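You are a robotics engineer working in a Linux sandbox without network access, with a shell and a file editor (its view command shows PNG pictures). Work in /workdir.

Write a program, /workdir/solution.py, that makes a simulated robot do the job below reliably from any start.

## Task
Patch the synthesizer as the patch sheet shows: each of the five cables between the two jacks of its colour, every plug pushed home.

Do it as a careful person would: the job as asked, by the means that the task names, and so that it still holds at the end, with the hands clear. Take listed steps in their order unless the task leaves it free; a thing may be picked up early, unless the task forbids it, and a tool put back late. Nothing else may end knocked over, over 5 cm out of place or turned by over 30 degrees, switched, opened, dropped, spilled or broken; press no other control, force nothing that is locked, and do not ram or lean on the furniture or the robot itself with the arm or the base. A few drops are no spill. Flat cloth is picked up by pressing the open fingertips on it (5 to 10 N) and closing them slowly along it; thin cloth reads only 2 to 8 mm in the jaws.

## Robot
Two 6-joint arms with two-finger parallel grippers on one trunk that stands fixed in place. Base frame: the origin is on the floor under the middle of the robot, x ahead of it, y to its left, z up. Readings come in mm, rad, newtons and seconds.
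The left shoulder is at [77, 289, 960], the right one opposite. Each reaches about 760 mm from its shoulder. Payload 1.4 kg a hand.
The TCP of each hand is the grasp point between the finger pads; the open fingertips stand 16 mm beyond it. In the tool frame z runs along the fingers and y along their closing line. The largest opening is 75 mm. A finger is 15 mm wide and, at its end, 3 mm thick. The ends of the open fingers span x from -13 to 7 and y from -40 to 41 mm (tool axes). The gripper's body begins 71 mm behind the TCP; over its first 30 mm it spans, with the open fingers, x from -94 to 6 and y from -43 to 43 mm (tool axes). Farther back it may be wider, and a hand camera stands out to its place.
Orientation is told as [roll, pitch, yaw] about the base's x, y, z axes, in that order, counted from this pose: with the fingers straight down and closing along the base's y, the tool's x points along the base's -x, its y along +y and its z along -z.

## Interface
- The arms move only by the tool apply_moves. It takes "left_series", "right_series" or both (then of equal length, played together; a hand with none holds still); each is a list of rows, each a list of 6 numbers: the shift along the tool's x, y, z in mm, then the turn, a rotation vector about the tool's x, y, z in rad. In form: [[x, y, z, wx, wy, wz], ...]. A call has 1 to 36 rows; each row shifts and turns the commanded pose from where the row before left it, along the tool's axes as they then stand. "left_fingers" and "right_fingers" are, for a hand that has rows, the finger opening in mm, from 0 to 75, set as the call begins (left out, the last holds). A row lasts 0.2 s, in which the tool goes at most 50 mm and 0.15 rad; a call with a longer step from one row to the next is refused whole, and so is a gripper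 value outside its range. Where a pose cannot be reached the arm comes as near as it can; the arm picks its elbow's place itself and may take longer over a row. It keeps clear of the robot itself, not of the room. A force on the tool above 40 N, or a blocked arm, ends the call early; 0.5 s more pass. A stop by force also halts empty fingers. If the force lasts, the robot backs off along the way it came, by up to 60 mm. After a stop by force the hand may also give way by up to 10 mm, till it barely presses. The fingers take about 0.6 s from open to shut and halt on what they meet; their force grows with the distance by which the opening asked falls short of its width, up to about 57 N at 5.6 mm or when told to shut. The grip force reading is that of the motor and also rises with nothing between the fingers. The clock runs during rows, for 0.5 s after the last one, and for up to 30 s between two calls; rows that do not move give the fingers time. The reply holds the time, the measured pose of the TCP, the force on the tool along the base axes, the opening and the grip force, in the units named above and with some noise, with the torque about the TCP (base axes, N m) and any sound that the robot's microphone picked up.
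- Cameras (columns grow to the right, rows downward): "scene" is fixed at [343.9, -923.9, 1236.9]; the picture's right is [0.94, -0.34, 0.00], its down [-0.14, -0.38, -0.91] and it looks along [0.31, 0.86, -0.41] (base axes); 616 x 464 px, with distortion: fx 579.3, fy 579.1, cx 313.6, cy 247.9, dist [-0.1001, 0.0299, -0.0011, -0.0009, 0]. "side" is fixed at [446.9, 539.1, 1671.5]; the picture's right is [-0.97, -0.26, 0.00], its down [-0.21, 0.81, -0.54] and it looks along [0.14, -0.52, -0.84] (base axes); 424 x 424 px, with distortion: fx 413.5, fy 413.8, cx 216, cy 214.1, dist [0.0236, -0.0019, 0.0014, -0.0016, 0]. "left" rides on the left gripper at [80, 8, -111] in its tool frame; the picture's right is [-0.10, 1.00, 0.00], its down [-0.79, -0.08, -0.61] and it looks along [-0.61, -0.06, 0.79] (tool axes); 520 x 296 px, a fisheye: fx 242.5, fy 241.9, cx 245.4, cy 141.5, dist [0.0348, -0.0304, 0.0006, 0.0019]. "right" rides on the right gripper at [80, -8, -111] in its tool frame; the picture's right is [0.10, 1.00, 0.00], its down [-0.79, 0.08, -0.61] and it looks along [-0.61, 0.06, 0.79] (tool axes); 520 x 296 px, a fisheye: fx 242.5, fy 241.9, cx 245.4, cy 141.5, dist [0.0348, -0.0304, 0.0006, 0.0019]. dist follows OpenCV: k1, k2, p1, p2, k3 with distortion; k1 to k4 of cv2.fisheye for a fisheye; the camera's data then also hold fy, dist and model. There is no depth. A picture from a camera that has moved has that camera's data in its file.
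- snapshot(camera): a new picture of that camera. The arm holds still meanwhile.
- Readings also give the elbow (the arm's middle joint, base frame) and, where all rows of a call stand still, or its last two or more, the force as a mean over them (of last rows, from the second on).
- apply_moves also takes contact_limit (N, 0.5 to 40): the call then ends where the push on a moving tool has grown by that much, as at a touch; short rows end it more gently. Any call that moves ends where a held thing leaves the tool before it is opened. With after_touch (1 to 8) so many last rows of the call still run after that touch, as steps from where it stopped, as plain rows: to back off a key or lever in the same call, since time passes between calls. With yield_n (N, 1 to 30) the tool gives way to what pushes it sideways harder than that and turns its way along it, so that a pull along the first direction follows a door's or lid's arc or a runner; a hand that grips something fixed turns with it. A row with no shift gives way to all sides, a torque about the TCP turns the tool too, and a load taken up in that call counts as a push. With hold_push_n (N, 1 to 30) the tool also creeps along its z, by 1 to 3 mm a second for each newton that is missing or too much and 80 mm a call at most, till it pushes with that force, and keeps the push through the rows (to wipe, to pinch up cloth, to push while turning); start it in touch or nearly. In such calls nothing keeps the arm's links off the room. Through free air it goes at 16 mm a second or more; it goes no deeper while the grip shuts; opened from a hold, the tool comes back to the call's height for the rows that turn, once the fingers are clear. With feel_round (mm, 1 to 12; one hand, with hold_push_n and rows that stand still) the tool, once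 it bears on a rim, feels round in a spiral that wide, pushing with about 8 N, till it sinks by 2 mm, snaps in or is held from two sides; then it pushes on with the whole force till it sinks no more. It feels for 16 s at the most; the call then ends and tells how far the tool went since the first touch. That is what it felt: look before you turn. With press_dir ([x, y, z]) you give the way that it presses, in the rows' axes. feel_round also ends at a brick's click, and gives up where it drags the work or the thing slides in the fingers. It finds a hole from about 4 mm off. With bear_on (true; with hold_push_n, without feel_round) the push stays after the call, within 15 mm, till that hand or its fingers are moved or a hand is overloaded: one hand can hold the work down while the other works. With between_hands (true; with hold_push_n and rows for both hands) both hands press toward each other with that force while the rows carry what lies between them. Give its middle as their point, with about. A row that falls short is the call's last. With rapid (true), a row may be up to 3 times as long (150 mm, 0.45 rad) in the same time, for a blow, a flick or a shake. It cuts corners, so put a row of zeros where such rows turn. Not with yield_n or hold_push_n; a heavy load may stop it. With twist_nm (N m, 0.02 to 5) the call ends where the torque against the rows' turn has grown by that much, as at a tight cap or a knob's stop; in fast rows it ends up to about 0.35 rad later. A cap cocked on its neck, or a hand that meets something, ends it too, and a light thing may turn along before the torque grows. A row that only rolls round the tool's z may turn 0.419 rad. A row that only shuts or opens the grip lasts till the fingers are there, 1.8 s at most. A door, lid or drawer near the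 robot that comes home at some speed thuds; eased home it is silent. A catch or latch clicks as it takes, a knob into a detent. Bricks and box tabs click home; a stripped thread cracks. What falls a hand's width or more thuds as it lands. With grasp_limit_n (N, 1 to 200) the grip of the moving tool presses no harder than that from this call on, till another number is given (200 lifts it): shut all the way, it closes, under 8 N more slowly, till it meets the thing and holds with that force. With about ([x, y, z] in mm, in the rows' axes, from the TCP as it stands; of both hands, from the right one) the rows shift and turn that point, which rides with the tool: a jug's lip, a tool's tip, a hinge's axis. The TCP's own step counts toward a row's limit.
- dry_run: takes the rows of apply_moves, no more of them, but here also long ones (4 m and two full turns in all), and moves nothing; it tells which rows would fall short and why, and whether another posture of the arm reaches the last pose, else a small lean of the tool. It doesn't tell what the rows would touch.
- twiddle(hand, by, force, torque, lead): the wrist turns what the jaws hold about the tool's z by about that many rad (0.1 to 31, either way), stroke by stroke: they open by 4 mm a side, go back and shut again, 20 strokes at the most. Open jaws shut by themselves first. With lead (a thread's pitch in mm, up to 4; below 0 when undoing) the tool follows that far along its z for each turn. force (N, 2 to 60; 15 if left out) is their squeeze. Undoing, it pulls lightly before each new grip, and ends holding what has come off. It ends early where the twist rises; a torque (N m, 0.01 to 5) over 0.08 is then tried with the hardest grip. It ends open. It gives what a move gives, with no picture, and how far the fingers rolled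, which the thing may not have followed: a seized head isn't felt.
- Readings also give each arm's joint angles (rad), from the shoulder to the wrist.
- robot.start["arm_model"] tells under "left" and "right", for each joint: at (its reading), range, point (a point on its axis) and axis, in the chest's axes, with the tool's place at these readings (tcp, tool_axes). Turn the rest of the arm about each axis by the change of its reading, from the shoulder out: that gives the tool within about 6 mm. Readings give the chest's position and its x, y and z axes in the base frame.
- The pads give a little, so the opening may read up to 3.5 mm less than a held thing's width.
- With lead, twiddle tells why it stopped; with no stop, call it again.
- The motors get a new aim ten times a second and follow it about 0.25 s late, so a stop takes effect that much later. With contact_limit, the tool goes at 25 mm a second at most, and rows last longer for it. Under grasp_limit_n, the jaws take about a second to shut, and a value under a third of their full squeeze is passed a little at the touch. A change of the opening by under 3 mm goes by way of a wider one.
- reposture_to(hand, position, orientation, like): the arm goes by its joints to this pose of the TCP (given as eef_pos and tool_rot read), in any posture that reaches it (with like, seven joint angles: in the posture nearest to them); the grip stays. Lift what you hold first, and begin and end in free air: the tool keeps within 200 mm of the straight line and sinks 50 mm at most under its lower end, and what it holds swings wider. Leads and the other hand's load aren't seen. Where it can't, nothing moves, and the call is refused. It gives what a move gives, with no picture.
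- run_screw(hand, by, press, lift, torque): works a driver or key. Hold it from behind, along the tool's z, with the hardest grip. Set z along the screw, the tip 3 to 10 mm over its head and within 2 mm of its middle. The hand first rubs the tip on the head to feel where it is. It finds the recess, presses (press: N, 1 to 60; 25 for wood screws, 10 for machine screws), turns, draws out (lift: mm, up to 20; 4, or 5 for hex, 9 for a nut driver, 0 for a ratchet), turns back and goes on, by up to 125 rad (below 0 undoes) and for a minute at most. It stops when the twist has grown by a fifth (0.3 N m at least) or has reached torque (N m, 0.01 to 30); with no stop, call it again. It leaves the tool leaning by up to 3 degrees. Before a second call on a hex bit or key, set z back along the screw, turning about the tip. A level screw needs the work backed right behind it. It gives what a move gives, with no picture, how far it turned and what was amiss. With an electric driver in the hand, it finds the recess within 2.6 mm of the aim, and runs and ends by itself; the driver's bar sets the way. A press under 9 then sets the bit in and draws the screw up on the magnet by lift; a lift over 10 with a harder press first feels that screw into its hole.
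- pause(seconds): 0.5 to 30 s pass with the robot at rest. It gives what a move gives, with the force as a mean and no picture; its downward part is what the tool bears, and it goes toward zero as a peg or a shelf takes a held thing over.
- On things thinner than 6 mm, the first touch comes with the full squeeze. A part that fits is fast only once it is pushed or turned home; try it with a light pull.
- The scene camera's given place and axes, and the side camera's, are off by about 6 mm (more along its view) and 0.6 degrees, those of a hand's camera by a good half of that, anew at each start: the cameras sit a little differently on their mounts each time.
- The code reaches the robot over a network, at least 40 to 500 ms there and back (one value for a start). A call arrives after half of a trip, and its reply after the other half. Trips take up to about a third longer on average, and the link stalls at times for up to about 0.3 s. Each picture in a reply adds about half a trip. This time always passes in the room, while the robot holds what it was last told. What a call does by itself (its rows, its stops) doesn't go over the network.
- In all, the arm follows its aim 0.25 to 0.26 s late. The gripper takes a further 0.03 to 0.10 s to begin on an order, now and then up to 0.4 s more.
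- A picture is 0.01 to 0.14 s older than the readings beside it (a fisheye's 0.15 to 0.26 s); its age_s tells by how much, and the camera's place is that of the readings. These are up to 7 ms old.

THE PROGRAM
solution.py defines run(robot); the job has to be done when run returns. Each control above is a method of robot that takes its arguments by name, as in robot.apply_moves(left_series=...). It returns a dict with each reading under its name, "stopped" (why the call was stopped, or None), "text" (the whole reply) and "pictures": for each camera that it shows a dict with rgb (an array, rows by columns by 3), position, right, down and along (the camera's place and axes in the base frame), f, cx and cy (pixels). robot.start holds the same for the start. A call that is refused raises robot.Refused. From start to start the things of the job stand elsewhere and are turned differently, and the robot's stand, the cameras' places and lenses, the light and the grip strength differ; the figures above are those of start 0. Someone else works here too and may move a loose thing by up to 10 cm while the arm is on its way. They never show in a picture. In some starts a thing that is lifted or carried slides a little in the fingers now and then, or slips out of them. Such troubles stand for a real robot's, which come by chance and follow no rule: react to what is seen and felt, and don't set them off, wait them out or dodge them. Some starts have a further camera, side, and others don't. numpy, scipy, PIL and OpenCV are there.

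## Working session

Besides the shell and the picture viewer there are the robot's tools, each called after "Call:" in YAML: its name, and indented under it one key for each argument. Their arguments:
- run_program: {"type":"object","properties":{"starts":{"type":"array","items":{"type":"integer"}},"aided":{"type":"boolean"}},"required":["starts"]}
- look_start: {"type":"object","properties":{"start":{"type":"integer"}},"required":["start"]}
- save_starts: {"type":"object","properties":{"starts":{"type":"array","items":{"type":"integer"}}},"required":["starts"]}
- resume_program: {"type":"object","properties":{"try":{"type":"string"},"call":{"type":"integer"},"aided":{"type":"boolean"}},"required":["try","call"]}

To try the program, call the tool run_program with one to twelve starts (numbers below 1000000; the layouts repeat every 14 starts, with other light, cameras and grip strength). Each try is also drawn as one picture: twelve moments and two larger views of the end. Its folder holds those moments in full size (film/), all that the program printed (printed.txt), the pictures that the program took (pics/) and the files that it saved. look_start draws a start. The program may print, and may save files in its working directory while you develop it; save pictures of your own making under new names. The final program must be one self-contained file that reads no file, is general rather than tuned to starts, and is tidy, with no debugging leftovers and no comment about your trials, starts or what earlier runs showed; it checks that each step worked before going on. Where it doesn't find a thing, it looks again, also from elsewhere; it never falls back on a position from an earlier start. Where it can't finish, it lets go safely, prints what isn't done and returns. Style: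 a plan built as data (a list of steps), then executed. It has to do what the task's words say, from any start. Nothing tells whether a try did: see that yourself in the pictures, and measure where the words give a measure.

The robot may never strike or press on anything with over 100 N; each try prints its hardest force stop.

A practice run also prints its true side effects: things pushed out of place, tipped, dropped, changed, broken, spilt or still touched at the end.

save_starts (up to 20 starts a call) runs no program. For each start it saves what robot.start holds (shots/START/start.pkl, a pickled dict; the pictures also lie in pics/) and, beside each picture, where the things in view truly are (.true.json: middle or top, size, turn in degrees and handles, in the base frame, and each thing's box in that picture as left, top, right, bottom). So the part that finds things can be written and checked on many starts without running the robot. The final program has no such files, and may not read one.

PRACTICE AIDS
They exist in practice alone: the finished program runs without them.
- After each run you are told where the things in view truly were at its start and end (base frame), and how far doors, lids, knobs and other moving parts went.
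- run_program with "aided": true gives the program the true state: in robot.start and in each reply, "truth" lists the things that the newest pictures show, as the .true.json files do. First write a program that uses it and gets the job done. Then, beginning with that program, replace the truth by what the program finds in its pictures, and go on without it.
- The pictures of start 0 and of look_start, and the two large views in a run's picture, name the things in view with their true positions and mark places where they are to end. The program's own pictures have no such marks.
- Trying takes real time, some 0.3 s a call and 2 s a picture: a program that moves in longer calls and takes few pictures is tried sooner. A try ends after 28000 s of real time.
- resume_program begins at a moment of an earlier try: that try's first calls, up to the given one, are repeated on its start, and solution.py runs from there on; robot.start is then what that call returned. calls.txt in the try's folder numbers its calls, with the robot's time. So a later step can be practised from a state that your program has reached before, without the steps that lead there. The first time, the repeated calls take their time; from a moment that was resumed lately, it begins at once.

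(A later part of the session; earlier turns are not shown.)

Call:
run_program:
  starts: [1008,1009,1011,1012,1014,1016,1017,1019,1020,1021,1030,1034]

```text
start 1008: the program ran to its end; ended at 1285 s after 634 calls; force stops 0; side effects: none; picture: runs/026_start1008/film.png
truly, at the start (base frame, mm): red patch cable middle [582.0, 330.0, 746.0]; red patch plug middle [473.0, 352.0, 750.0], turned -90.0 degrees; red patch plug middle [473.0, 308.0, 750.0], turned -90.0 degrees; yellow patch cable middle [582.0, 235.0, 746.0]; yellow patch plug middle [473.0, 257.0, 750.0], turned -90.0 degrees; yellow patch plug middle [473.0, 213.0, 750.0], turned -90.0 degrees; green patch cable middle [582.0, -245.0, 746.0]; green patch plug middle [473.0, -223.0, 750.0], turned -90.0 degrees; green patch plug middle [473.0, -267.0, 750.0], turned -90.0 degrees; blue patch cable middle [582.0, -340.0, 746.0]; blue patch plug middle [473.0, -318.0, 750.0], turned -90.0 degrees; blue patch plug middle [473.0, -362.0, 750.0], turned -90.0 degrees; purple patch cable middle [713.0, 24.0, 746.0]; purple patch plug middle [691.0, -85.0, 750.0], turned 0.0 degrees; purple patch plug middle [735.0, -85.0, 750.0], turned 0.0 degrees; desk synthesizer middle [528.0, -5.0, 777.0], turned -90.0 degrees
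truly, at the end (base frame, mm): red patch cable middle [517.0, 47.0, 910.0]; red patch plug middle [480.0, 19.0, 807.0], turned -86.0 degrees; red patch plug middle [526.0, 67.0, 806.0], turned -83.0 degrees; yellow patch cable middle [545.0, 162.0, 864.0]; yellow patch plug middle [480.0, 115.0, 806.0], turned -133.0 degrees; yellow patch plug middle [526.0, 115.0, 806.0], turned -96.0 degrees; green patch cable middle [501.0, -90.0, 898.0]; green patch plug middle [526.0, -77.0, 806.0], turned -84.0 degrees; green patch plug middle [480.0, -30.0, 806.0], turned -66.0 degrees; blue patch cable middle [542.0, -79.0, 889.0]; blue patch plug middle [480.0, -77.0, 806.0], turned -93.0 degrees; blue patch plug middle [526.0, -29.0, 806.0], turned -66.0 degrees; purple patch cable middle [508.0, -72.0, 884.0]; purple patch plug middle [526.0, 19.0, 806.0], turned 171.0 degrees; purple patch plug middle [480.0, -125.0, 806.0], turned -61.0 degrees
All plugs are home.

start 1009: the program ran to its end; ended at 2160 s after 1037 calls; force stops 0; side effects: none; picture: runs/026_start1009/film.png
truly, at the start (base frame, mm): red patch cable middle [579.0, 285.0, 746.0]; red patch plug middle [470.0, 307.0, 750.0], turned -90.0 degrees; red patch plug middle [470.0, 263.0, 750.0], turned -90.0 degrees; yellow patch cable middle [579.0, 190.0, 746.0]; yellow patch plug middle [470.0, 212.0, 750.0], turned -90.0 degrees; yellow patch plug middle [470.0, 168.0, 750.0], turned -90.0 degrees; green patch cable middle [579.0, -290.0, 746.0]; green patch plug middle [470.0, -268.0, 750.0], turned -90.0 degrees; green patch plug middle [470.0, -312.0, 750.0], turned -90.0 degrees; blue patch cable middle [579.0, -385.0, 746.0]; blue patch plug middle [470.0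, -363.0, 750.0], turned -90.0 degrees; blue patch plug middle [470.0, -407.0, 750.0], turned -90.0 degrees; purple patch cable middle [710.0, -21.0, 746.0]; purple patch plug middle [688.0, -130.0, 750.0], turned 0.0 degrees; purple patch plug middle [732.0, -130.0, 750.0], turned 0.0 degrees; desk synthesizer middle [525.0, -50.0, 777.0], turned -90.0 degrees
truly, at the end (base frame, mm): red patch cable middle [526.0, 46.0, 872.0]; red patch plug middle [478.0, -28.0, 806.0], turned -153.0 degrees; red patch plug middle [524.0, 20.0, 806.0], turned -87.0 degrees; yellow patch cable middle [538.0, 99.0, 889.0]; yellow patch plug middle [478.0, 68.0, 806.0], turned -157.0 degrees; yellow patch plug middle [524.0, 68.0, 806.0], turned -88.0 degrees; green patch cable middle [506.0, -149.0, 882.0]; green patch plug middle [524.0, -124.0, 806.0], turned -85.0 degrees; green patch plug middle [478.0, -76.0, 806.0], turned -56.0 degrees; blue patch cable middle [548.0, -130.0, 874.0]; blue patch plug middle [478.0, -124.0, 806.0], turned -65.0 degrees; blue patch plug middle [524.0, -76.0, 806.0], turned -70.0 degrees; purple patch cable middle [464.0, -278.0, 784.0]; purple patch plug middle [419.0, -436.0, 741.0], turned -178.0 degrees; purple patch plug middle [478.0, -172.0, 806.0], turned -110.0 degrees
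reach
a purple plug into OUT jack 3: the right arm was stopped: out of reach
a purple plug into OUT jack 3: the right arm was stopped: stopped in row 4 (right hand): the held thing left the tool; the commanded pose is now the measured one
a purple plug into OUT jack 3: the right arm was stopped: stopped in row 4 (right hand): the held thing left the tool; the commanded pose is now the measured one
a purple plug into OUT jack 3: the right arm was stopped: out of reach
a purple plug into OUT jack 3: the right arm was stopped: out of reach
a purple plug into OUT jack 3: the plug has slipped
a purple plug into OUT jack 3: the right arm was stopped: stopped in row 3 (right hand): the held thing left the tool; the commanded pose is now the measured one
a purple plug into OUT jack 3: the right arm was stopped: stopped in row 4 (right hand): the held thing left the tool; the commanded pose is now the measured one
a purple plug into OUT jack 3: the right arm was stopped: out of reach
a purple plug into OUT jack 3: the plug has slipped
a purple plug into OUT jack 3: the right arm was stopped: stopped in row 3 (right hand): the held thing left the tool; the commanded pose is now the measured one
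a purple plug into OUT jack 3: the right arm was stopped: stopped in row 3 (right hand): the held thing left the tool; the commanded pose is now the measured one
a purple plug into OUT jack 3: the right arm was stopped: out of reach
a purple plug into OUT jack 3: the right arm was stopped: stopped in row 3 (right hand): the held thing left the tool; the commanded pose is now the measured one
a purple plug into OUT jack 3: the right arm was stopped: stopped in row 3 (right hand): the held thing left the tool; the commanded pose is now the measured one
a purple plug into OUT jack 3: the right arm was stopped: out of reach
a purple plug into OUT jack 3: the right arm was stopped: out of reach
a purple plug into OUT jack 3: the right arm was stopped: stopped in row 4 (right hand): the held thing left the tool; the commanded pose is now the measured one
a purple plug into OUT jack 3: the right arm was stopped: stopped in row 3 (right hand): the held thing left the tool; the commanded pose is now the measured one
a purple plug into OUT jack 3: the right arm was stopped: out of reach
a purple plug into OUT jack 3: the right arm was stopped: stopped in row 4 (right hand): the held thing left the tool; the commanded pose is now the measured one
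Not done: a purple plug into OUT jack 3

start 1011: the program ran to its end; ended at 41 s after 35 calls; force stops 0; side effects: none; picture: runs/026_start1011/film.png
truly, at the start (base frame, mm): red patch cable middle [578.0, 291.0, 746.0]; red patch plug middle [469.0, 314.0, 750.0], turned -90.0 degrees; red patch plug middle [469.0, 270.0, 750.0], turned -90.0 degrees; yellow patch cable middle [578.0, 196.0, 746.0]; yellow patch plug middle [469.0, 219.0, 750.0], turned -90.0 degrees; yellow patch plug middle [469.0, 175.0, 750.0], turned -90.0 degrees; green patch cable middle [575.0, -283.0, 746.0]; green patch plug middle [466.0, -261.0, 750.0], turned -90.0 degrees; green patch plug middle [466.0, -305.0, 750.0], turned -90.0 degrees; blue patch cable middle [574.0, -379.0, 746.0]; blue patch plug middle [466.0, -356.0, 750.0], turned -90.0 degrees; blue patch plug middle [466.0, -400.0, 750.0], turned -90.0 degrees; purple patch cable middle [708.0, -16.0, 746.0]; purple patch plug middle [685.0, -125.0, 750.0], turned 0.0 degrees; purple patch plug middle [729.0, -125.0, 750.0], turned 0.0 degrees
truly, at the end (base frame, mm): red patch cable middle [578.0, 291.0, 746.0]; red patch plug middle [469.0, 314.0, 750.0], turned -90.0 degrees; red patch plug middle [469.0, 270.0, 750.0], turned -90.0 degrees; yellow patch cable middle [578.0, 196.0, 746.0]; yellow patch plug middle [469.0, 219.0, 750.0], turned -90.0 degrees; yellow patch plug middle [469.0, 175.0, 750.0], turned -90.0 degrees; green patch cable middle [575.0, -283.0, 746.0]; green patch plug middle [466.0, -261.0, 750.0], turned -90.0 degrees; green patch plug middle [466.0, -305.0, 750.0], turned -90.0 degrees; blue patch cable middle [574.0, -379.0, 746.0]; blue patch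 plug middle [466.0, -356.0, 750.0], turned -90.0 degrees; blue patch plug middle [466.0, -400.0, 750.0], turned -90.0 degrees; purple patch cable middle [708.0, -16.0, 746.0]; purple patch plug middle [685.0, -125.0, 750.0], turned 0.0 degrees; purple patch plug middle [729.0, -125.0, 750.0], turned 0.0 degrees
the left camera cannot make out the panel
Not done: the whole patch

start 1012: the program ran to its end; ended at 2028 s after 883 calls; force stops 1, the hardest at 40 N; side effects: none; picture: runs/026_start1012/film.png
truly, at the start (base frame, mm): red patch cable middle [572.0, 288.0, 746.0]; red patch plug middle [464.0, 308.0, 750.0], turned -89.0 degrees; red patch plug middle [464.0, 264.0, 750.0], turned -89.0 degrees; yellow patch cable middle [574.0, 193.0, 746.0]; yellow patch plug middle [465.0, 213.0, 750.0], turned -89.0 degrees; yellow patch plug middle [465.0, 169.0, 750.0], turned -89.0 degrees; green patch cable middle [581.0, -287.0, 746.0]; green patch plug middle [471.0, -267.0, 750.0], turned -89.0 degrees; green patch plug middle [472.0, -311.0, 750.0], turned -89.0 degrees; blue patch cable middle [582.0, -382.0, 746.0]; blue patch plug middle [473.0, -362.0, 750.0], turned -89.0 degrees; blue patch plug middle [473.0, -406.0, 750.0], turned -89.0 degrees; purple patch cable middle [708.0, -17.0, 746.0]; purple patch plug middle [687.0, -126.0, 750.0], turned 1.0 degrees; purple patch plug middle [731.0, -125.0, 750.0], turned 1.0 degrees
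truly, at the end (base frame, mm): red patch cable middle [508.0, 5.0, 908.0]; red patch plug middle [475.0, -24.0, 806.0], turned -132.0 degrees; red patch plug middle [520.0, 24.0, 806.0], turned -91.0 degrees; yellow patch cable middle [511.0, 14.0, 880.0]; yellow patch plug middle [520.0, 72.0, 807.0], turned 116.0 degrees; yellow patch plug middle [473.0, 71.0, 806.0], turned 136.0 degrees; green patch cable middle [512.0, -151.0, 858.0]; green patch plug middle [522.0, -120.0, 806.0], turned -83.0 degrees; green patch plug middle [475.0, -72.0, 806.0], turned -45.0 degrees; blue patch cable middle [549.0, -133.0, 860.0]; blue patch plug middle [476.0, -121.0, 806.0], turned -81.0 degrees; blue patch plug middle [521.0, -72.0, 806.0], turned -52.0 degrees; purple patch cable middle [537.0, -121.0, 874.0]; purple patch plug middle [477.0, -168.0, 806.0], turned 36.0 degrees; purple patch plug middle [521.0, -24.0, 806.0], turned -72.0 degrees
a purple plug into IN jack 6: the right arm cannot reach its way
a purple plug into OUT jack 3: the plug's body is not in the jaws (they read 0.0 mm)
a yellow plug into IN jack 1: the plug's body is not in the jaws (they read 0.0 mm)
a yellow plug into IN jack 1: the plug's body is not in the jaws (they read 0.0 mm)
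a yellow plug into IN jack 1: the plug's body is not in the jaws (they read 0.0 mm)
a yellow plug into IN jack 1: the plug's body is not in the jaws (they read 0.0 mm)
a yellow plug into IN jack 1: the plug's body is not in the jaws (they read 0.0 mm)
a yellow plug into IN jack 1: the left arm was stopped: stopped in row 5 (left hand): the held thing left the tool; the commanded pose is now the measured one
All plugs are home.

start 1014: the program ran to its end; ended at 2589 s after 1300 calls; force stops 0; side effects: patch purple a on the floor; patch purple b on the floor; picture: runs/026_start1014/film.png
truly, at the start (base frame, mm): red patch cable middle [578.0, 249.0, 746.0]; red patch plug middle [469.0, 269.0, 750.0], turned -89.0 degrees; red patch plug middle [470.0, 225.0, 750.0], turned -89.0 degrees; yellow patch cable middle [580.0, 154.0, 746.0]; yellow patch plug middle [470.0, 174.0, 750.0], turned -89.0 degrees; yellow patch plug middle [471.0, 130.0, 750.0], turned -89.0 degrees; green patch cable middle [589.0, -325.0, 746.0]; green patch plug middle [479.0, -306.0, 750.0], turned -89.0 degrees; green patch plug middle [480.0, -350.0, 750.0], turned -89.0 degrees; blue patch cable middle [590.0, -421.0, 746.0]; blue patch plug middle [481.0, -401.0, 750.0], turned -89.0 degrees; blue patch plug middle [482.0, -445.0, 750.0], turned -89.0 degrees; purple patch cable middle [715.0, -55.0, 746.0]; purple patch plug middle [695.0, -164.0, 750.0], turned 1.0 degrees; purple patch plug middle [739.0, -163.0, 750.0], turned 1.0 degrees; desk synthesizer middle [530.0, -87.0, 777.0], turned -89.0 degrees
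truly, at the end (base frame, mm): red patch cable middle [568.0, 74.0, 826.0]; red patch plug middle [469.0, 155.0, 752.0], turned -131.0 degrees; red patch plug middle [527.0, -15.0, 806.0], turned -88.0 degrees; yellow patch cable middle [557.0, 67.0, 841.0]; yellow patch plug middle [481.0, 32.0, 806.0], turned -153.0 degrees; yellow patch plug middle [526.0, 33.0, 806.0], turned -85.0 degrees; green patch cable middle [510.0, -183.0, 887.0]; green patch plug middle [530.0, -159.0, 806.0], turned -88.0 degrees; green patch plug middle [483.0, -112.0, 806.0], turned -70.0 degrees; blue patch cable middle [553.0, -163.0, 877.0]; blue patch plug middle [484.0, -160.0, 806.0], turned -81.0 degrees; blue patch plug middle [529.0, -111.0, 807.0], turned -66.0 degrees; purple patch cable middle [310.0, -433.0, 7.0]; purple patch plug middle [257.0, -338.0, 6.0], turned -20.0 degrees; purple patch plug middle [399.0, -335.0, 8.0], turned -44.0 degrees
a purple plug into IN jack 6: the plug has slipped
a purple plug into IN jack 6: no loose purple plug is in sight
a purple plug into IN jack 6: no loose purple plug is in sight
a purple plug into IN jack 6: no loose purple plug is in sight
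a purple plug into IN jack 6: no loose purple plug is in sight
a purple plug into IN jack 6: no hand gets at a purple plug
a purple plug into OUT jack 3: no hand gets at a purple plug
a purple plug into OUT jack 3: no hand gets at a purple plug
a purple plug into OUT jack 3: no loose purple plug is in sight
a purple plug into OUT jack 3: no loose purple plug is in sight
a purple plug into OUT jack 3: no loose purple plug is in sight
a purple plug into OUT jack 3: no hand gets at a purple plug
a purple plug into OUT jack 3: no hand gets at a purple plug
a purple plug into OUT jack 3: no loose purple plug is in sight

start 1016: the program ran to its end; ended at 2527 s after 1280 calls; force stops 0; side effects: none; picture: runs/026_start1016/film.png
truly, at the start (base frame, mm): red patch cable middle [737.0, 301.0, 746.0]; red patch plug middle [675.0, 393.0, 750.0], turned -134.0 degrees; red patch plug middle [644.0, 361.0, 750.0], turned -134.0 degrees; yellow patch cable middle [671.0, 233.0, 746.0]; yellow patch plug middle [608.0, 325.0, 750.0], turned -134.0 degrees; yellow patch plug middle [578.0, 293.0, 750.0], turned -134.0 degrees; green patch cable middle [337.0, -111.0, 746.0]; green patch plug middle [274.0, -20.0, 750.0], turned -134.0 degrees; green patch plug middle [244.0, -51.0, 750.0], turned -134.0 degrees; blue patch cable middle [271.0, -179.0, 746.0]; blue patch plug middle [208.0, -88.0, 750.0], turned -134.0 degrees; blue patch plug middle [177.0, -119.0, 750.0], turned -134.0 degrees; purple patch cable middle [618.0, -10.0, 746.0]; purple patch plug middle [527.0, -72.0, 750.0], turned -44.0 degrees; purple patch plug middle [558.0, -103.0, 750.0], turned -44.0 degrees; desk synthesizer middle [465.0, 99.0, 777.0], turned -134.0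 degrees
truly, at the end (base frame, mm): red patch cable middle [495.0, 123.0, 830.0]; red patch plug middle [507.0, 154.0, 807.0], turned -33.0 degrees; red patch plug middle [441.0, 155.0, 806.0], turned -108.0 degrees; yellow patch cable middle [583.0, 216.0, 876.0]; yellow patch plug middle [512.0, 220.0, 806.0], turned 157.0 degrees; yellow patch plug middle [543.0, 186.0, 806.0], turned -140.0 degrees; green patch cable middle [352.0, 82.0, 835.0]; green patch plug middle [401.0, 57.0, 807.0], turned -138.0 degrees; green patch plug middle [405.0, 123.0, 806.0], turned -95.0 degrees; blue patch cable middle [402.0, 38.0, 880.0]; blue patch plug middle [370.0, 91.0, 806.0], turned -121.0 degrees; blue patch plug middle [436.0, 89.0, 807.0], turned -164.0 degrees; purple patch cable middle [417.0, 107.0, 835.0]; purple patch plug middle [472.0, 121.0, 810.0], turned -166.0 degrees; purple patch plug middle [334.0, 59.0, 807.0], turned 36.0 degrees; orange band t-shirt middle [441.0, -472.0, 771.0], its own corners (two of the hem, then the upper outer ends) [[496.0, -528.0, 737.0], [438.0, -484.0, 737.0], [473.0, -373.0, 736.0], [421.0, -569.0, 736.0]], the middle of its top edge [392.0, -404.0, 740.0], 19% lying open
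a purple plug into OUT jack 3: the plug sits too badly in the hand
a purple plug into OUT jack 3: the plug sits too badly in the hand
a purple plug into OUT jack 3: the plug sits too badly in the hand
a purple plug into OUT jack 3: the pin does not find the jack
All plugs are home.

start 1017: the program ran to its end; ended at 2226 s after 1170 calls; force stops 0; side effects: none; picture: runs/026_start1017/film.png
truly, at the start (base frame, mm): red patch cable middle [577.0, 288.0, 746.0]; red patch plug middle [468.0, 309.0, 750.0], turned -89.0 degrees; red patch plug middle [469.0, 265.0, 750.0], turned -89.0 degrees; yellow patch cable middle [579.0, 193.0, 746.0]; yellow patch plug middle [469.0, 213.0, 750.0], turned -89.0 degrees; yellow patch plug middle [470.0, 170.0, 750.0], turned -89.0 degrees; green patch cable middle [585.0, -286.0, 746.0]; green patch plug middle [476.0, -266.0, 750.0], turned -89.0 degrees; green patch plug middle [477.0, -310.0, 750.0], turned -89.0 degrees; blue patch cable middle [587.0, -382.0, 746.0]; blue patch plug middle [478.0, -361.0, 750.0], turned -89.0 degrees; blue patch plug middle [478.0, -405.0, 750.0], turned -89.0 degrees; purple patch cable middle [713.0, -16.0, 746.0]; purple patch plug middle [692.0, -125.0, 750.0], turned 1.0 degrees; purple patch plug middle [736.0, -125.0, 750.0], turned 1.0 degrees; desk synthesizer middle [528.0, -48.0, 777.0], turned -89.0 degrees
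truly, at the end (base frame, mm): red patch cable middle [517.0, 50.0, 840.0]; red patch plug middle [479.0, -24.0, 806.0], turned 149.0 degrees; red patch plug middle [524.0, 24.0, 806.0], turned -81.0 degrees; yellow patch cable middle [549.0, 116.0, 817.0]; yellow patch plug middle [478.0, 72.0, 806.0], turned -149.0 degrees; yellow patch plug middle [524.0, 72.0, 806.0], turned -84.0 degrees; green patch cable middle [519.0, -153.0, 833.0]; green patch plug middle [525.0, -120.0, 807.0], turned -88.0 degrees; green patch plug middle [479.0, -72.0, 806.0], turned -54.0 degrees; blue patch cable middle [548.0, -146.0, 853.0]; blue patch plug middle [479.0, -120.0, 806.0], turned -107.0 degrees; blue patch plug middle [525.0, -72.0, 807.0], turned -73.0 degrees; purple patch cable middle [490.0, -94.0, 853.0]; purple patch plug middle [480.0, -168.0, 806.0], turned 173.0 degrees; purple patch plug middle [525.0, -24.0, 806.0], turned 62.0 degrees
a purple plug into OUT jack 3: the plug has slipped
a purple plug into OUT jack 3: the plug's body is not in the jaws (they read 0.0 mm)
a purple plug into OUT jack 3: the plug's body is not in the jaws (they read 6.5 mm)
a purple plug into IN jack 6: the plug does not stand in its jack
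a purple plug into IN jack 6: the left arm was stopped: stopped in row 6 (left hand): the held thing left the tool; the commanded pose is now the measured one
a purple plug into IN jack 6: the plug's body is not in the jaws (they read 0.0 mm)
a red plug into IN jack 3: the plug does not go home
a red plug into IN jack 3: the plug does not stand in its jack
All plugs are home.

start 1019: the program ran to its end; ended at 1209 s after 661 calls; force stops 0; side effects: none; picture: runs/026_start1019/film.png
truly, at the start (base frame, mm): red patch cable middle [579.0, 185.0, 746.0]; red patch plug middle [470.0, 207.0, 750.0], turned -90.0 degrees; red patch plug middle [470.0, 163.0, 750.0], turned -90.0 degrees; yellow patch cable middle [579.0, 90.0, 746.0]; yellow patch plug middle [470.0, 112.0, 750.0], turned -90.0 degrees; yellow patch plug middle [470.0, 68.0, 750.0], turned -90.0 degrees; green patch cable middle [579.0, -390.0, 746.0]; green patch plug middle [470.0, -368.0, 750.0], turned -90.0 degrees; green patch plug middle [470.0, -412.0, 750.0], turned -90.0 degrees; blue patch cable middle [579.0, -485.0, 746.0]; blue patch plug middle [470.0, -463.0, 750.0], turned -90.0 degrees; blue patch plug middle [470.0, -507.0, 750.0], turned -90.0 degrees; purple patch cable middle [710.0, -121.0, 746.0]; purple patch plug middle [688.0, -230.0, 750.0], turned 0.0 degrees; purple patch plug middle [732.0, -230.0, 750.0], turned 0.0 degrees; desk synthesizer middle [525.0, -150.0, 777.0], turned -90.0 degrees
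truly, at the end (base frame, mm): red patch cable middle [519.0, -58.0, 888.0]; red patch plug middle [477.0, -126.0, 807.0], turned -145.0 degrees; red patch plug middle [523.0, -78.0, 806.0], turned -97.0 degrees; yellow patch cable middle [521.0, -16.0, 906.0]; yellow patch plug middle [477.0, -30.0, 806.0], turned -153.0 degrees; yellow patch plug middle [523.0, -30.0, 806.0], turned -83.0 degrees; green patch cable middle [496.0, -249.0, 879.0]; green patch plug middle [523.0, -222.0, 806.0], turned -93.0 degrees; green patch plug middle [477.0, -174.0, 806.0], turned -41.0 degrees; blue patch cable middle [545.0, -229.0, 877.0]; blue patch plug middle [477.0, -222.0, 807.0], turned -76.0 degrees; blue patch plug middle [523.0, -174.0, 806.0], turned -54.0 degrees; purple patch cable middle [538.0, -216.0, 870.0]; purple patch plug middle [523.0, -126.0, 806.0], turned -143.0 degrees; purple patch plug middle [477.0, -270.0, 806.0], turned -45.0 degrees; desk synthesizer middle [525.0, -150.0, 777.0], turned -90.0 degrees
All plugs are home.

start 1020: the program ran to its end; ended at 2380 s after 924 calls; force stops 0; side effects: none; picture: runs/026_start1020/film.png
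truly, at the start (base frame, mm): red patch cable middle [269.0, 182.0, 746.0]; red patch plug middle [176.0, 121.0, 750.0], turned -45.0 degrees; red patch plug middle [207.0, 90.0, 750.0], turned -45.0 degrees; yellow patch cable middle [336.0, 115.0, 746.0]; yellow patch plug middle [244.0, 54.0, 750.0], turned -45.0 degrees; yellow patch plug middle [275.0, 23.0, 750.0], turned -45.0 degrees; green patch cable middle [675.0, -224.0, 746.0]; green patch plug middle [583.0, -285.0, 750.0], turned -45.0 degrees; green patch plug middle [614.0, -317.0, 750.0], turned -45.0 degrees; blue patch cable middle [742.0, -291.0, 746.0]; blue patch plug middle [650.0, -353.0, 750.0], turned -45.0 degrees; blue patch plug middle [681.0, -384.0, 750.0], turned -45.0 degrees; purple patch cable middle [578.0, 59.0, 746.0]; purple patch plug middle [639.0, -34.0, 750.0], turned 45.0 degrees; purple patch plug middle [671.0, -3.0, 750.0], turned 45.0 degrees; desk synthesizer middle [468.0, -92.0, 777.0], turned -45.0 degrees
truly, at the end (base frame, mm): red patch cable middle [449.0, 53.0, 825.0]; red patch plug middle [351.0, 59.0, 752.0], turned -79.0 degrees; red patch plug middle [415.0, -43.0, 807.0], turned -60.0 degrees; yellow patch cable middle [365.0, 38.0, 860.0]; yellow patch plug middle [348.0, -42.0, 807.0], turned -115.0 degrees; yellow patch plug middle [381.0, -10.0, 806.0], turned -54.0 degrees; green patch cable middle [505.0, -148.0, 901.0]; green patch plug middle [517.0, -145.0, 806.0], turned -55.0 degrees; green patch plug middle [450.0, -144.0, 806.0], turned -4.0 degrees; blue patch cable middle [533.0, -137.0, 885.0]; blue patch plug middle [484.0, -177.0, 807.0], turned -43.0 degrees; blue patch plug middle [483.0, -111.0, 806.0], turned -39.0 degrees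; purple patch cable middle [494.0, -148.0, 903.0]; purple patch plug middle [518.0, -211.0, 807.0], turned 48.0 degrees; purple patch plug middle [449.0, -77.0, 806.0], turned 52.0 degrees; teal band t-shirt middle [448.0, 478.0, 771.0], its own corners (two of the hem, then the upper outer ends) [[391.0, 423.0, 737.0], [435.0, 481.0, 737.0], [546.0, 447.0, 736.0], [350.0, 499.0, 736.0]], the middle of its top edge [515.0, 528.0, 740.0], 19% lying open
a yellow plug into IN jack 1: the right arm was stopped: out of reach
a red plug into IN jack 3: the right arm finds no free way
a red plug into IN jack 3: the right arm finds no free way
a red plug into IN jack 3: the right arm finds no free way
a red plug into IN jack 3: the right arm finds no free way
a red plug into IN jack 3: the right arm finds no free way
a red plug into IN jack 3: the right arm finds no free way
a red plug into IN jack 3: the right arm finds no free way
a red plug into IN jack 3: the right arm finds no free way
a red plug into IN jack 3: the right arm finds no free way
a red plug into IN jack 3: the right arm finds no free way
a red plug into IN jack 3: the right arm finds no free way
a red plug into IN jack 3: the right arm finds no free way
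a red plug into IN jack 3: the right arm finds no free way
a red plug into IN jack 3: the right arm finds no free way
a red plug into IN jack 3: the right arm finds no free way
a red plug into IN jack 3: the right arm finds no free way
a red plug into IN jack 3: the right arm finds no free way
a red plug into IN jack 3: the right arm finds no free way
a red plug into IN jack 3: the right arm finds no free way
a red plug into IN jack 3: the right arm finds no free way
a red plug into IN jack 3: the right arm finds no free way
a red plug into IN jack 3: the right arm finds no free way
a red plug into IN jack 3: the right arm finds no free way
a red plug into IN jack 3: the right arm finds no free way
a red plug into IN jack 3: the right arm finds no free way
Not done: a red plug into IN jack 3

start 1021: the program ran to its end; ended at 1174 s after 585 calls; force stops 0; side effects: none; picture: runs/026_start1021/film.png
truly, at the start (base frame, mm): red patch cable middle [579.0, 285.0, 746.0]; red patch plug middle [470.0, 307.0, 750.0], turned -90.0 degrees; red patch plug middle [470.0, 263.0, 750.0], turned -90.0 degrees; yellow patch cable middle [579.0, 190.0, 746.0]; yellow patch plug middle [470.0, 212.0, 750.0], turned -90.0 degrees; yellow patch plug middle [470.0, 168.0, 750.0], turned -90.0 degrees; green patch cable middle [579.0, -290.0, 746.0]; green patch plug middle [470.0, -268.0, 750.0], turned -90.0 degrees; green patch plug middle [470.0, -312.0, 750.0], turned -90.0 degrees; blue patch cable middle [579.0, -385.0, 746.0]; blue patch plug middle [470.0, -363.0, 750.0], turned -90.0 degrees; blue patch plug middle [470.0, -407.0, 750.0], turned -90.0 degrees; purple patch cable middle [710.0, -21.0, 746.0]; purple patch plug middle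 [688.0, -130.0, 750.0], turned 0.0 degrees; purple patch plug middle [732.0, -130.0, 750.0], turned 0.0 degrees; desk synthesizer middle [525.0, -50.0, 777.0], turned -90.0 degrees
truly, at the end (base frame, mm): red patch cable middle [514.0, 3.0, 909.0]; red patch plug middle [477.0, -26.0, 806.0], turned -98.0 degrees; red patch plug middle [523.0, 22.0, 807.0], turned -87.0 degrees; yellow patch cable middle [544.0, 116.0, 859.0]; yellow patch plug middle [477.0, 70.0, 806.0], turned -146.0 degrees; yellow patch plug middle [523.0, 70.0, 806.0], turned -94.0 degrees; green patch cable middle [497.0, -149.0, 881.0]; green patch plug middle [523.0, -122.0, 806.0], turned -103.0 degrees; green patch plug middle [477.0, -74.0, 806.0], turned -48.0 degrees; blue patch cable middle [546.0, -134.0, 866.0]; blue patch plug middle [477.0, -122.0, 807.0], turned -77.0 degrees; blue patch plug middle [523.0, -74.0, 806.0], turned -85.0 degrees; purple patch cable middle [548.0, -99.0, 842.0]; purple patch plug middle [477.0, -170.0, 806.0], turned -48.0 degrees; purple patch plug middle [523.0, -26.0, 806.0], turned -56.0 degrees
All plugs are home.

start 1030: the program ran to its end; ended at 2551 s after 1339 calls; force stops 1, the hardest at 40 N; side effects: synth tipped; synth on the floor; patch blue a on the floor; patch blue b on the floor; synth was pushed out of place; picture: runs/026_start1030/film.png
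truly, at the start (base frame, mm): red patch cable middle [737.0, 301.0, 746.0]; red patch plug middle [675.0, 393.0, 750.0], turned -134.0 degrees; red patch plug middle [644.0, 361.0, 750.0], turned -134.0 degrees; yellow patch cable middle [671.0, 233.0, 746.0]; yellow patch plug middle [608.0, 325.0, 750.0], turned -134.0 degrees; yellow patch plug middle [578.0, 293.0, 750.0], turned -134.0 degrees; green patch cable middle [337.0, -111.0, 746.0]; green patch plug middle [274.0, -20.0, 750.0], turned -134.0 degrees; green patch plug middle [244.0, -51.0, 750.0], turned -134.0 degrees; blue patch cable middle [271.0, -179.0, 746.0]; blue patch plug middle [208.0, -88.0, 750.0], turned -134.0 degrees; blue patch plug middle [177.0, -119.0, 750.0], turned -134.0 degrees; purple patch cable middle [618.0, -10.0, 746.0]; purple patch plug middle [527.0, -72.0, 750.0], turned -44.0 degrees; purple patch plug middle [558.0, -103.0, 750.0], turned -44.0 degrees; desk synthesizer middle [465.0, 99.0, 777.0], turned -134.0 degrees
truly, at the end (base frame, mm): red patch cable middle [714.0, 329.0, 746.0]; red patch plug middle [658.0, 424.0, 750.0], turned -138.0 degrees; red patch plug middle [625.0, 395.0, 750.0], turned -138.0 degrees; yellow patch cable middle [644.0, 265.0, 746.0]; yellow patch plug middle [587.0, 360.0, 750.0], turned -138.0 degrees; yellow patch plug middle [555.0, 331.0, 750.0], turned -138.0 degrees; green patch cable middle [261.0, -42.0, 753.0]; green patch plug middle [215.0, -100.0, 751.0], turned -26.0 degrees; green patch plug middle [335.0, -27.0, 751.0], turned -149.0 degrees; blue patch cable middle [247.0, 402.0, 16.0]; blue patch plug middle [312.0, 357.0, 28.0], turned 170.0 degrees; blue patch plug middle [283.0, 417.0, 24.0], turned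 -168.0 degrees; purple patch cable middle [575.0, 26.0, 746.0]; purple patch plug middle [480.0, -31.0, 750.0], turned -48.0 degrees; purple patch plug middle [509.0, -63.0, 750.0], turned -48.0 degrees; orange band t-shirt middle [441.0, -472.0, 771.0], its own corners (two of the hem, then the upper outer ends) [[496.0, -528.0, 737.0], [438.0, -484.0, 737.0], [473.0, -373.0, 736.0], [421.0, -569.0, 736.0]], the middle of its top edge [392.0, -404.0, 740.0], 19% lying open
a blue plug into OUT jack 4: the right arm cannot reach its way
a blue plug into OUT jack 4: the plug has slipped
a blue plug into OUT jack 4: the plug does not stand in its jack
a green plug into IN jack 4: the left arm cannot reach its way
a green plug into IN jack 4: the left arm cannot reach its way
a green plug into OUT jack 5: the plug does not stand in its jack
a green plug into OUT jack 5: the plug does not show in the hand
a green plug into OUT jack 5: the plug does not show in the hand
a blue plug into OUT jack 4: the plug does not stand in its jack
a blue plug into OUT jack 4: the plug's body is not in the jaws (they read 0.0 mm)
a green plug into OUT jack 5: the left arm was stopped: stopped in row 5 (left hand): the force on the tool passed its limit at 40 N (the readings are from after the stop); the commanded pose is now the measured one
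a green plug into OUT jack 5: the plug has slipped
a green plug into OUT jack 5: the plug has slipped
a green plug into OUT jack 5: the plug has slipped
a green plug into OUT jack 5: the plug has slipped
a blue plug into OUT jack 4: the plug has slipped
a blue plug into OUT jack 4: the plug has slipped
a blue plug into OUT jack 4: the plug has slipped
a blue plug into OUT jack 4: the plug has slipped
a blue plug into OUT jack 4: the plug has slipped

start 1034: the program ran to its end; ended at 2509 s after 1163 calls; force stops 0; side effects: none; picture: runs/026_start1034/film.png
truly, at the start (base frame, mm): red patch cable middle [269.0, 182.0, 746.0]; red patch plug middle [176.0, 121.0, 750.0], turned -45.0 degrees; red patch plug middle [207.0, 90.0, 750.0], turned -45.0 degrees; yellow patch cable middle [336.0, 115.0, 746.0]; yellow patch plug middle [244.0, 54.0, 750.0], turned -45.0 degrees; yellow patch plug middle [275.0, 23.0, 750.0], turned -45.0 degrees; green patch cable middle [675.0, -224.0, 746.0]; green patch plug middle [583.0, -286.0, 750.0], turned -45.0 degrees; green patch plug middle [614.0, -317.0, 750.0], turned -45.0 degrees; blue patch cable middle [742.0, -291.0, 746.0]; blue patch plug middle [650.0, -353.0, 750.0], turned -45.0 degrees; blue patch plug middle [681.0, -384.0, 750.0], turned -45.0 degrees; purple patch cable middle [578.0, 59.0, 746.0]; purple patch plug middle [639.0, -34.0, 750.0], turned 45.0 degrees; purple patch plug middle [671.0, -3.0, 750.0], turned 45.0 degrees; desk synthesizer middle [468.0, -93.0, 777.0], turned -45.0 degrees
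truly, at the end (base frame, mm): red patch cable middle [372.0, -42.0, 832.0]; red patch plug middle [417.0, -110.0, 806.0], turned -111.0 degrees; red patch plug middle [415.0, -43.0, 806.0], turned -6.0 degrees; yellow patch cable middle [356.0, 36.0, 831.0]; yellow patch plug middle [349.0, -42.0, 807.0], turned -114.0 degrees; yellow patch plug middle [381.0, -9.0, 806.0], turned -34.0 degrees; green patch cable middle [510.0, -176.0, 894.0]; green patch plug middle [451.0, -144.0, 807.0], turned -134.0 degrees; green patch plug middle [517.0, -145.0, 807.0], turned -51.0 degrees; blue patch cable middle [537.0, -142.0, 878.0]; blue patch plug middle [485.0, -177.0, 806.0], turned -35.0 degrees; blue patch plug middle [483.0, -111.0, 806.0], turned -24.0 degrees; purple patch cable middle [516.0, -127.0, 889.0]; purple patch plug middle [449.0, -77.0, 806.0], turned 127.0 degrees; purple patch plug middle [518.0, -211.0, 807.0], turned 106.0 degrees; teal band t-shirt middle [448.0, 478.0, 771.0], its own corners (two of the hem, then the upper outer ends) [[391.0, 423.0, 737.0], [435.0, 481.0, 737.0], [546.0, 447.0, 736.0], [350.0, 499.0, 736.0]], the middle of its top edge [515.0, 528.0, 740.0], 19% lying open
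a purple plug into OUT jack 3: the right arm finds no free way
a purple plug into OUT jack 3: the plug's body is not in the jaws (they read 0.0 mm)
a red plug into OUT jack 2: the left arm cannot reach its way
a red plug into IN jack 3: the plug's body is not in the jaws (they read 0.0 mm)
a red plug into IN jack 3: the right arm finds no free way
a red plug into IN jack 3: the plug's body is not in the jaws (they read 0.0 mm)
All plugs are home.
```

```bash
cd /workdir; cut -c1-200 runs/026_start1011/log.txt | head -70; cat dev/brief.py; cat dev/seg.py
```

```text
[pic 1 scene]
[pic 2 side]
search scene 12
  right t=7.5 rows=6 at=[ 318.3 -459.7  987.7] err=[-1.7  0.3  2.3] F=[-1.   0.6 -0.4] w=74.9 {} g=0.0 
  left t=12.1 rows=18 at=[444.3 -45.3 880.7] err=[-1.9 -0.   0.3] F=[-1.2  1.8 -0.1] w=0.0 {'left_fingers': 0.0} g=42.3 
[pic 3 left]
look left (9, array([ -1.5,  16.2, -10.2,   2.6,   2.6,  -0.7]))
  left t=14.7 rows=4 at=[446.1  16.7 880. ] err=[-0.4  2.  -0.4] F=[ 1.7 -1.   0.3] w=0.0 {'left_fingers': 0.0} g=41.9 
[pic 4 left]
look left (7, array([ -4.8,  14.1, -13.1,   2.4,   2.7,  -1. ]))
  left t=17.2 rows=4 at=[448.   74.3 914.6] err=[ 1.2 -0.4 -0.8] F=[ 1.6 -1.5  0.6] w=0.0 {'left_fingers': 0.0} g=42.4 
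[pic 5 left]
look left (6, array([ -9.2,  13.8, -16.5,   2.1,   0. ,  -1. ]))
  left t=20.2 rows=6 at=[447.9 133.8 915.3] err=[ 0.8 -0.9 -0.1] F=[-2.1  0.2 -0.4] w=0.0 {'left_fingers': 0.0} g=42.5 
[pic 6 left]
look left (7, array([-13.2,   9.8, -13. ,   1. ,   3.2,  -1.1]))
  left t=23.2 rows=6 at=[445.   73.5 878.7] err=[-1.8 -1.2 -1.7] F=[ 1.3 -0.4  0.4] w=0.0 {'left_fingers': 0.0} g=41.9 
[pic 7 left]
look left (6, array([ -6.5,  13.1, -16.5,   2. ,  -0. ,  -0.9]))
  left t=26.2 rows=6 at=[396.  -45.6 914.4] err=[-0.2 -0.6 -1. ] F=[-1.2  1.8  0.1] w=0.0 {'left_fingers': 0.0} g=42.6 
[pic 8 left]
look left (8, array([ -1.7,  18.4, -12. ,   2.7,   2.2,  -1. ]))
  left t=28.8 rows=4 at=[ 396.4 -106.2  915.6] err=[ 0.5 -1.2  0.2] F=[-0.7  2.6 -0.2] w=0.0 {'left_fingers': 0.0} g=42.1 
[pic 9 left]
look left (9, array([-0.2, 18.7, -7.2,  2.9,  2.1, -0.9]))
  left t=31.9 rows=6 at=[396.   16.5 914.6] err=[-0.5  1.5 -0.8] F=[ 1.8 -1.9  0.5] w=0.0 {'left_fingers': 0.0} g=42.0 
[pic 10 left]
look left (10, array([ -5.4,  15.9, -15.6,   2.6,   2.7,  -0.9]))
  left t=35.6 rows=9 at=[548.6 134.3 881. ] err=[1.4 0.2 0.5] F=[-2.2  0.2 -0.2] w=0.0 {'left_fingers': 0.0} g=42.5 
[pic 11 left]
look left (45, array([-1.9,  0.6, -0.4,  0.3,  0. , -0.1]))
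  left t=40.6 rows=14 at=[320.4 459.8 985.6] err=[ 0.4 -0.2  0.2] F=[ 1.8  0.7 -0.6] w=0.0 {} g=41.9 
cpu 10.610210573
import sys,glob,re
run=glob.glob('/workdir/runs/'+sys.argv[1])[0];steps=sys.argv[2:]
on=not steps;t=0
for l in open(run+'/log.txt'):
    m=re.match(r'  (left|right) t=([\d.]+)',l)
    if m: t=m.group(2);continue
    m=re.match(r'\[pic (\d+)',l)
    if m: pic=m.group(1);continue
    if l.startswith('CHECKPOINT'): on=not steps or l.split()[2] in steps
    if 'fall short' in l or 'heard: snap' in l and not steps: continue
    if not on or l.startswith(('look','    ','   terms','push','mouth','sheet','errors','rms','search')): continue
    if not steps and not l.startswith(('===','TROUBLE','   TEXT','stage','haul','turn','MOVED','POPPED','REVIEWED','pinch','lane','drag','regrip','DRIFT','cpu','Trace')): continue
    l=re.sub(r' +',' ',l).replace('np.','').replace("'",'').replace('[ ','[')
    l=l.replace('========= a ','== ').replace(' plug into ',' ').replace(' jack ','')
    print(f'{float(t):.0f}s p{pic}',l.rstrip()[:230])
import sys,glob,re
run=glob.glob('/workdir/runs/'+sys.argv[1])[0];t0,t1=map(float,sys.argv[2:4]);t=0;pic=0
for l in open(run+'/log.txt'):
    m=re.match(r'  (left|right) t=([\d.]+)',l)
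    if m: t=float(m.group(2))
    if not t0<=t<=t1 or 'fall short' in l or l.startswith(('   terms','CHECK')): continue
    if len(sys.argv)>4 and not re.search(sys.argv[4],l): continue
    print(re.sub(r' +',' ',l).replace('np.','').replace("'",'').replace('[ ','[').replace('array','').rstrip()[:190])
```

```bash
cd /workdir; sed -n 140,270p src/b_cam.py; cd dev; python show.py 026_start1011 3 1 1 2 3 4 5 6 7 8 9
```

```text
    score = (slide(image, patch) - si * sp / n) / np.sqrt(spread_i * spread_p)
    return np.where(n > least * patch.size, score, -1), n / patch.size


def peak(score):
    """The highest score with its place to a fraction of a cell; None if it lies on the border."""
    i, j = np.unravel_index(score.argmax(), score.shape)
    if not (0 < i < score.shape[0] - 1 and 0 < j < score.shape[1] - 1) or score[i - 1:i + 2, j - 1:j + 2].min() < -.9:
        return None
    s = score[i - 1:i + 2, j - 1:j + 2].astype(float)
    slope = np.array([s[2, 1] - s[0, 1], s[1, 2] - s[1, 0]]) / 2
    cross = (s[2, 2] + s[0, 0] - s[0, 2] - s[2, 0]) / 4
    curve = np.array([[s[2, 1] + s[0, 1] - 2 * s[1, 1], cross], [cross, s[1, 2] + s[1, 0] - 2 * s[1, 1]]])
    return s[1, 1], np.array([i, j]) + np.clip(-np.linalg.solve(curve - 1e-6 * np.eye(2), slope), -1, 1)


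class Face:
    """The panel's printed face: drawn from its measures at first, then learnt from pictures."""

    def __init__(self):
        grid = plane_grid(FACE_X, FACE_Y, FACE_RES)
        x, y = grid[..., 0], grid[..., 1]
        self.look = np.where((x > STRIP[0]) & (x < STRIP[1]) & (abs(y) < STRIP[2]), .9, .2).astype(np.float32)
        self.patches = []
        for row, column in JACKS:
            jack = jack_place((row, column))
            r = norm(grid - jack)
            self.look[r < 5.2] = .58
            self.look[r < 2.1] = .05
            self.look[(abs(x - jack[0] + 14.5) < 3.5) & (abs(y - jack[1]) < 15)] = .55
            self.patches.append((jack + [6, 0, 0], 14, 14) if row == "OUT" else (jack, 9, 14))
        self.total, self.weight = 1e-3 * self.look, np.full_like(self.look, 1e-3)
        self.learnt = False

    @staticmethod
    def rectified(view, pose, margin, res):
        """The picture's brightness on the panel's plane, and where that is free of hands and cables."""
        grid = plane_grid((FACE_X[0] - margin, FACE_X[1] + margin), (FACE_Y[0] - margin, FACE_Y[1] + margin), res)
        pixels = view.project(grid, pose)
        free = view.clear * (cv2.dilate(view.cable_pixels(), np.ones((3, 3))) == 0)
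        grey = view.rgb.astype(np.float32).mean(-1) / 255
        return view.sample(grey, pixels), (view.sample(free.astype(np.float32), pixels) > .99).astype(np.float32)

    def search(self, view, pose, margin, turns, scales, res=2.):
        """The best match of the whole face when the camera is shifted, turned and scaled about the panel."""
        patch = cv2.resize(self.look, None, fx=FACE_RES / res, fy=FACE_RES / res, interpolation=cv2.INTER_AREA)
        best = (-1, pose)
        for turn, scale in itertools.product(turns, scales):
            tried = Pose(R=rot([0, 0, turn])) @ Pose(pose.p * scale, pose.R)
            score, share = masked_correlation(*self.rectified(view, tried, margin, res), patch, 0.4)
            score = score * share ** 0.25
            i, j = np.unravel_index(score.argmax(), score.shape)
            if score[i, j] > best[0]:
                best = (score[i, j], tried.shifted([margin - i * res, margin - j * res, 0]))
        return best

    def matches(self, view, pose, margin, res):
        """Points of the face and the pixels at which their surroundings are found."""
        grey, seen = self.rectified(view, pose, margin, res)
        look = cv2.resize(self.look, None, fx=FACE_RES / res, fy=FACE_RES / res, interpolation=cv2.INTER_AREA)
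        look = cv2.GaussianBlur(look, (0, 0), 0.7 / res)
        m, points, found = round(2 * margin / res), [], []
        for centre, half_x, half_y in self.patches:
            i0, i1 = (round((centre[0] + s * half_x - FACE_X[0]) / res) for s in (-1, 1))
            j0, j1 = (round((centre[1] + s * half_y - FACE_Y[0]) / res) for s in (-1, 1))
            window = np.s_[i0:i1 + m, j0:j1 + m]
            best = peak(masked_correlation(grey[window], seen[window], look[i0:i1, j0:j1], 0.6)[0])
            if best and best[0] > 0.6:
                points.append(centre)
                found.append(centre + np.r_[best[1] * res - margin, 0])
        return np.reshape(points, (-1, 3)), view.project(np.reshape(found, (-1, 3)), pose)

    def register(self, view, guess, spread, margins=(12, 6, 3, 3)):
        """The camera's pose in the panel frame, its information matrix and the points that agree; or None."""
        prior = np.diag(np.repeat(spread, 3) ** -2.)
        pose, rng = guess, np.random.default_rng(0)
        for margin in margins:
            points, found = self.matches(view, pose, margin, 1. if margin > 4 else FACE_RES)
            if len(points) < 4:
                return None
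            pixels, J = pose_jacobian(view, pose, points)

            def step(weights):
                info = np.einsum("n,nki,nkj->ij", weights, J, J)
                pull = np.einsum("n,nki,nk->i", weights, J, found - pixels) - prior @ pose.minus(guess)
                return np.linalg.solve(info + prior, pull), info

            def agreement(d, tolerance):
                return 1 / (1 + (norm(found - pixels - J @ d) / tolerance) ** 2) ** 2

            tolerance = max(0.9, margin / 4)
            trials = [step(10. * (rng.permutation(len(points)) < 3))[0] for _ in range(60)]
            d = max(trials, key=lambda t: agreement(t, tolerance).sum())
            for _ in range(5):
                d, info = step(10 * agreement(d, tolerance))
                pose = pose.nudged(d)
                pixels, J = pose_jacobian(view, pose, points)
                d = np.zeros(6)
        good = points[norm(found - pixels) < 0.9]
        return (pose, info, good) if len(good) >= max(5, 0.5 * len(points)) else None

    def learn(self, view, pose):
        """Take over the labels from a registered picture, the more the finer it shows them."""
        grey, seen = self.rectified(view, pose, 0, FACE_RES)
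        grid = plane_grid(FACE_X, FACE_Y, FACE_RES)
        x = grid[..., 0]
        levels = []
        for rows in (((x > 8) & (x < 13)) | (abs(x + 7.5) < 1), (abs(x + 33) < 4) | (abs(x - 22) < 2)):
            counted = seen * rows * (abs(grid[..., 1]) < 150)
            share = ndimage.gaussian_filter1d(counted.sum(0), 20) + 1e-6
            levels.append(ndimage.gaussian_filter1d((grey * counted).sum(0), 20) / share)
            seen = seen * (share > 2)
        light, dark = levels
        grey = .2 + .7 * (grey - dark) / np.maximum(light - dark, .05)
        weight = seen * (light - dark > .1) * (pose.p[2] / norm(grid - pose.p) ** 2 * 250) ** 4
        self.total, self.weight = self.total + weight * np.clip(grey, 0, 1.1), self.weight + weight
        self.look = (self.total / self.weight).astype(np.float32)
        if not self.learnt:
            self.learnt = True
            for column in range(COLUMNS):
                y = jack_place(("OUT", column))[1]
                self.patches += [(np.array([x, y + side * 11, 0]), half, 12)
                                 for x, half in ((-19, 11), (-61, 8)) for side in (-1, 1)]
                self.patches.append((np.array([24, y, 0]), 13, 20))
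            self.patches += [(np.array([0, 146, 0]), 9, 14), (np.array([-46, 144, 0]), 8, 12),
                             (np.array([12, -150, 0]), 10, 10), (np.array([-22, -150, 0]), 10, 10)]
```

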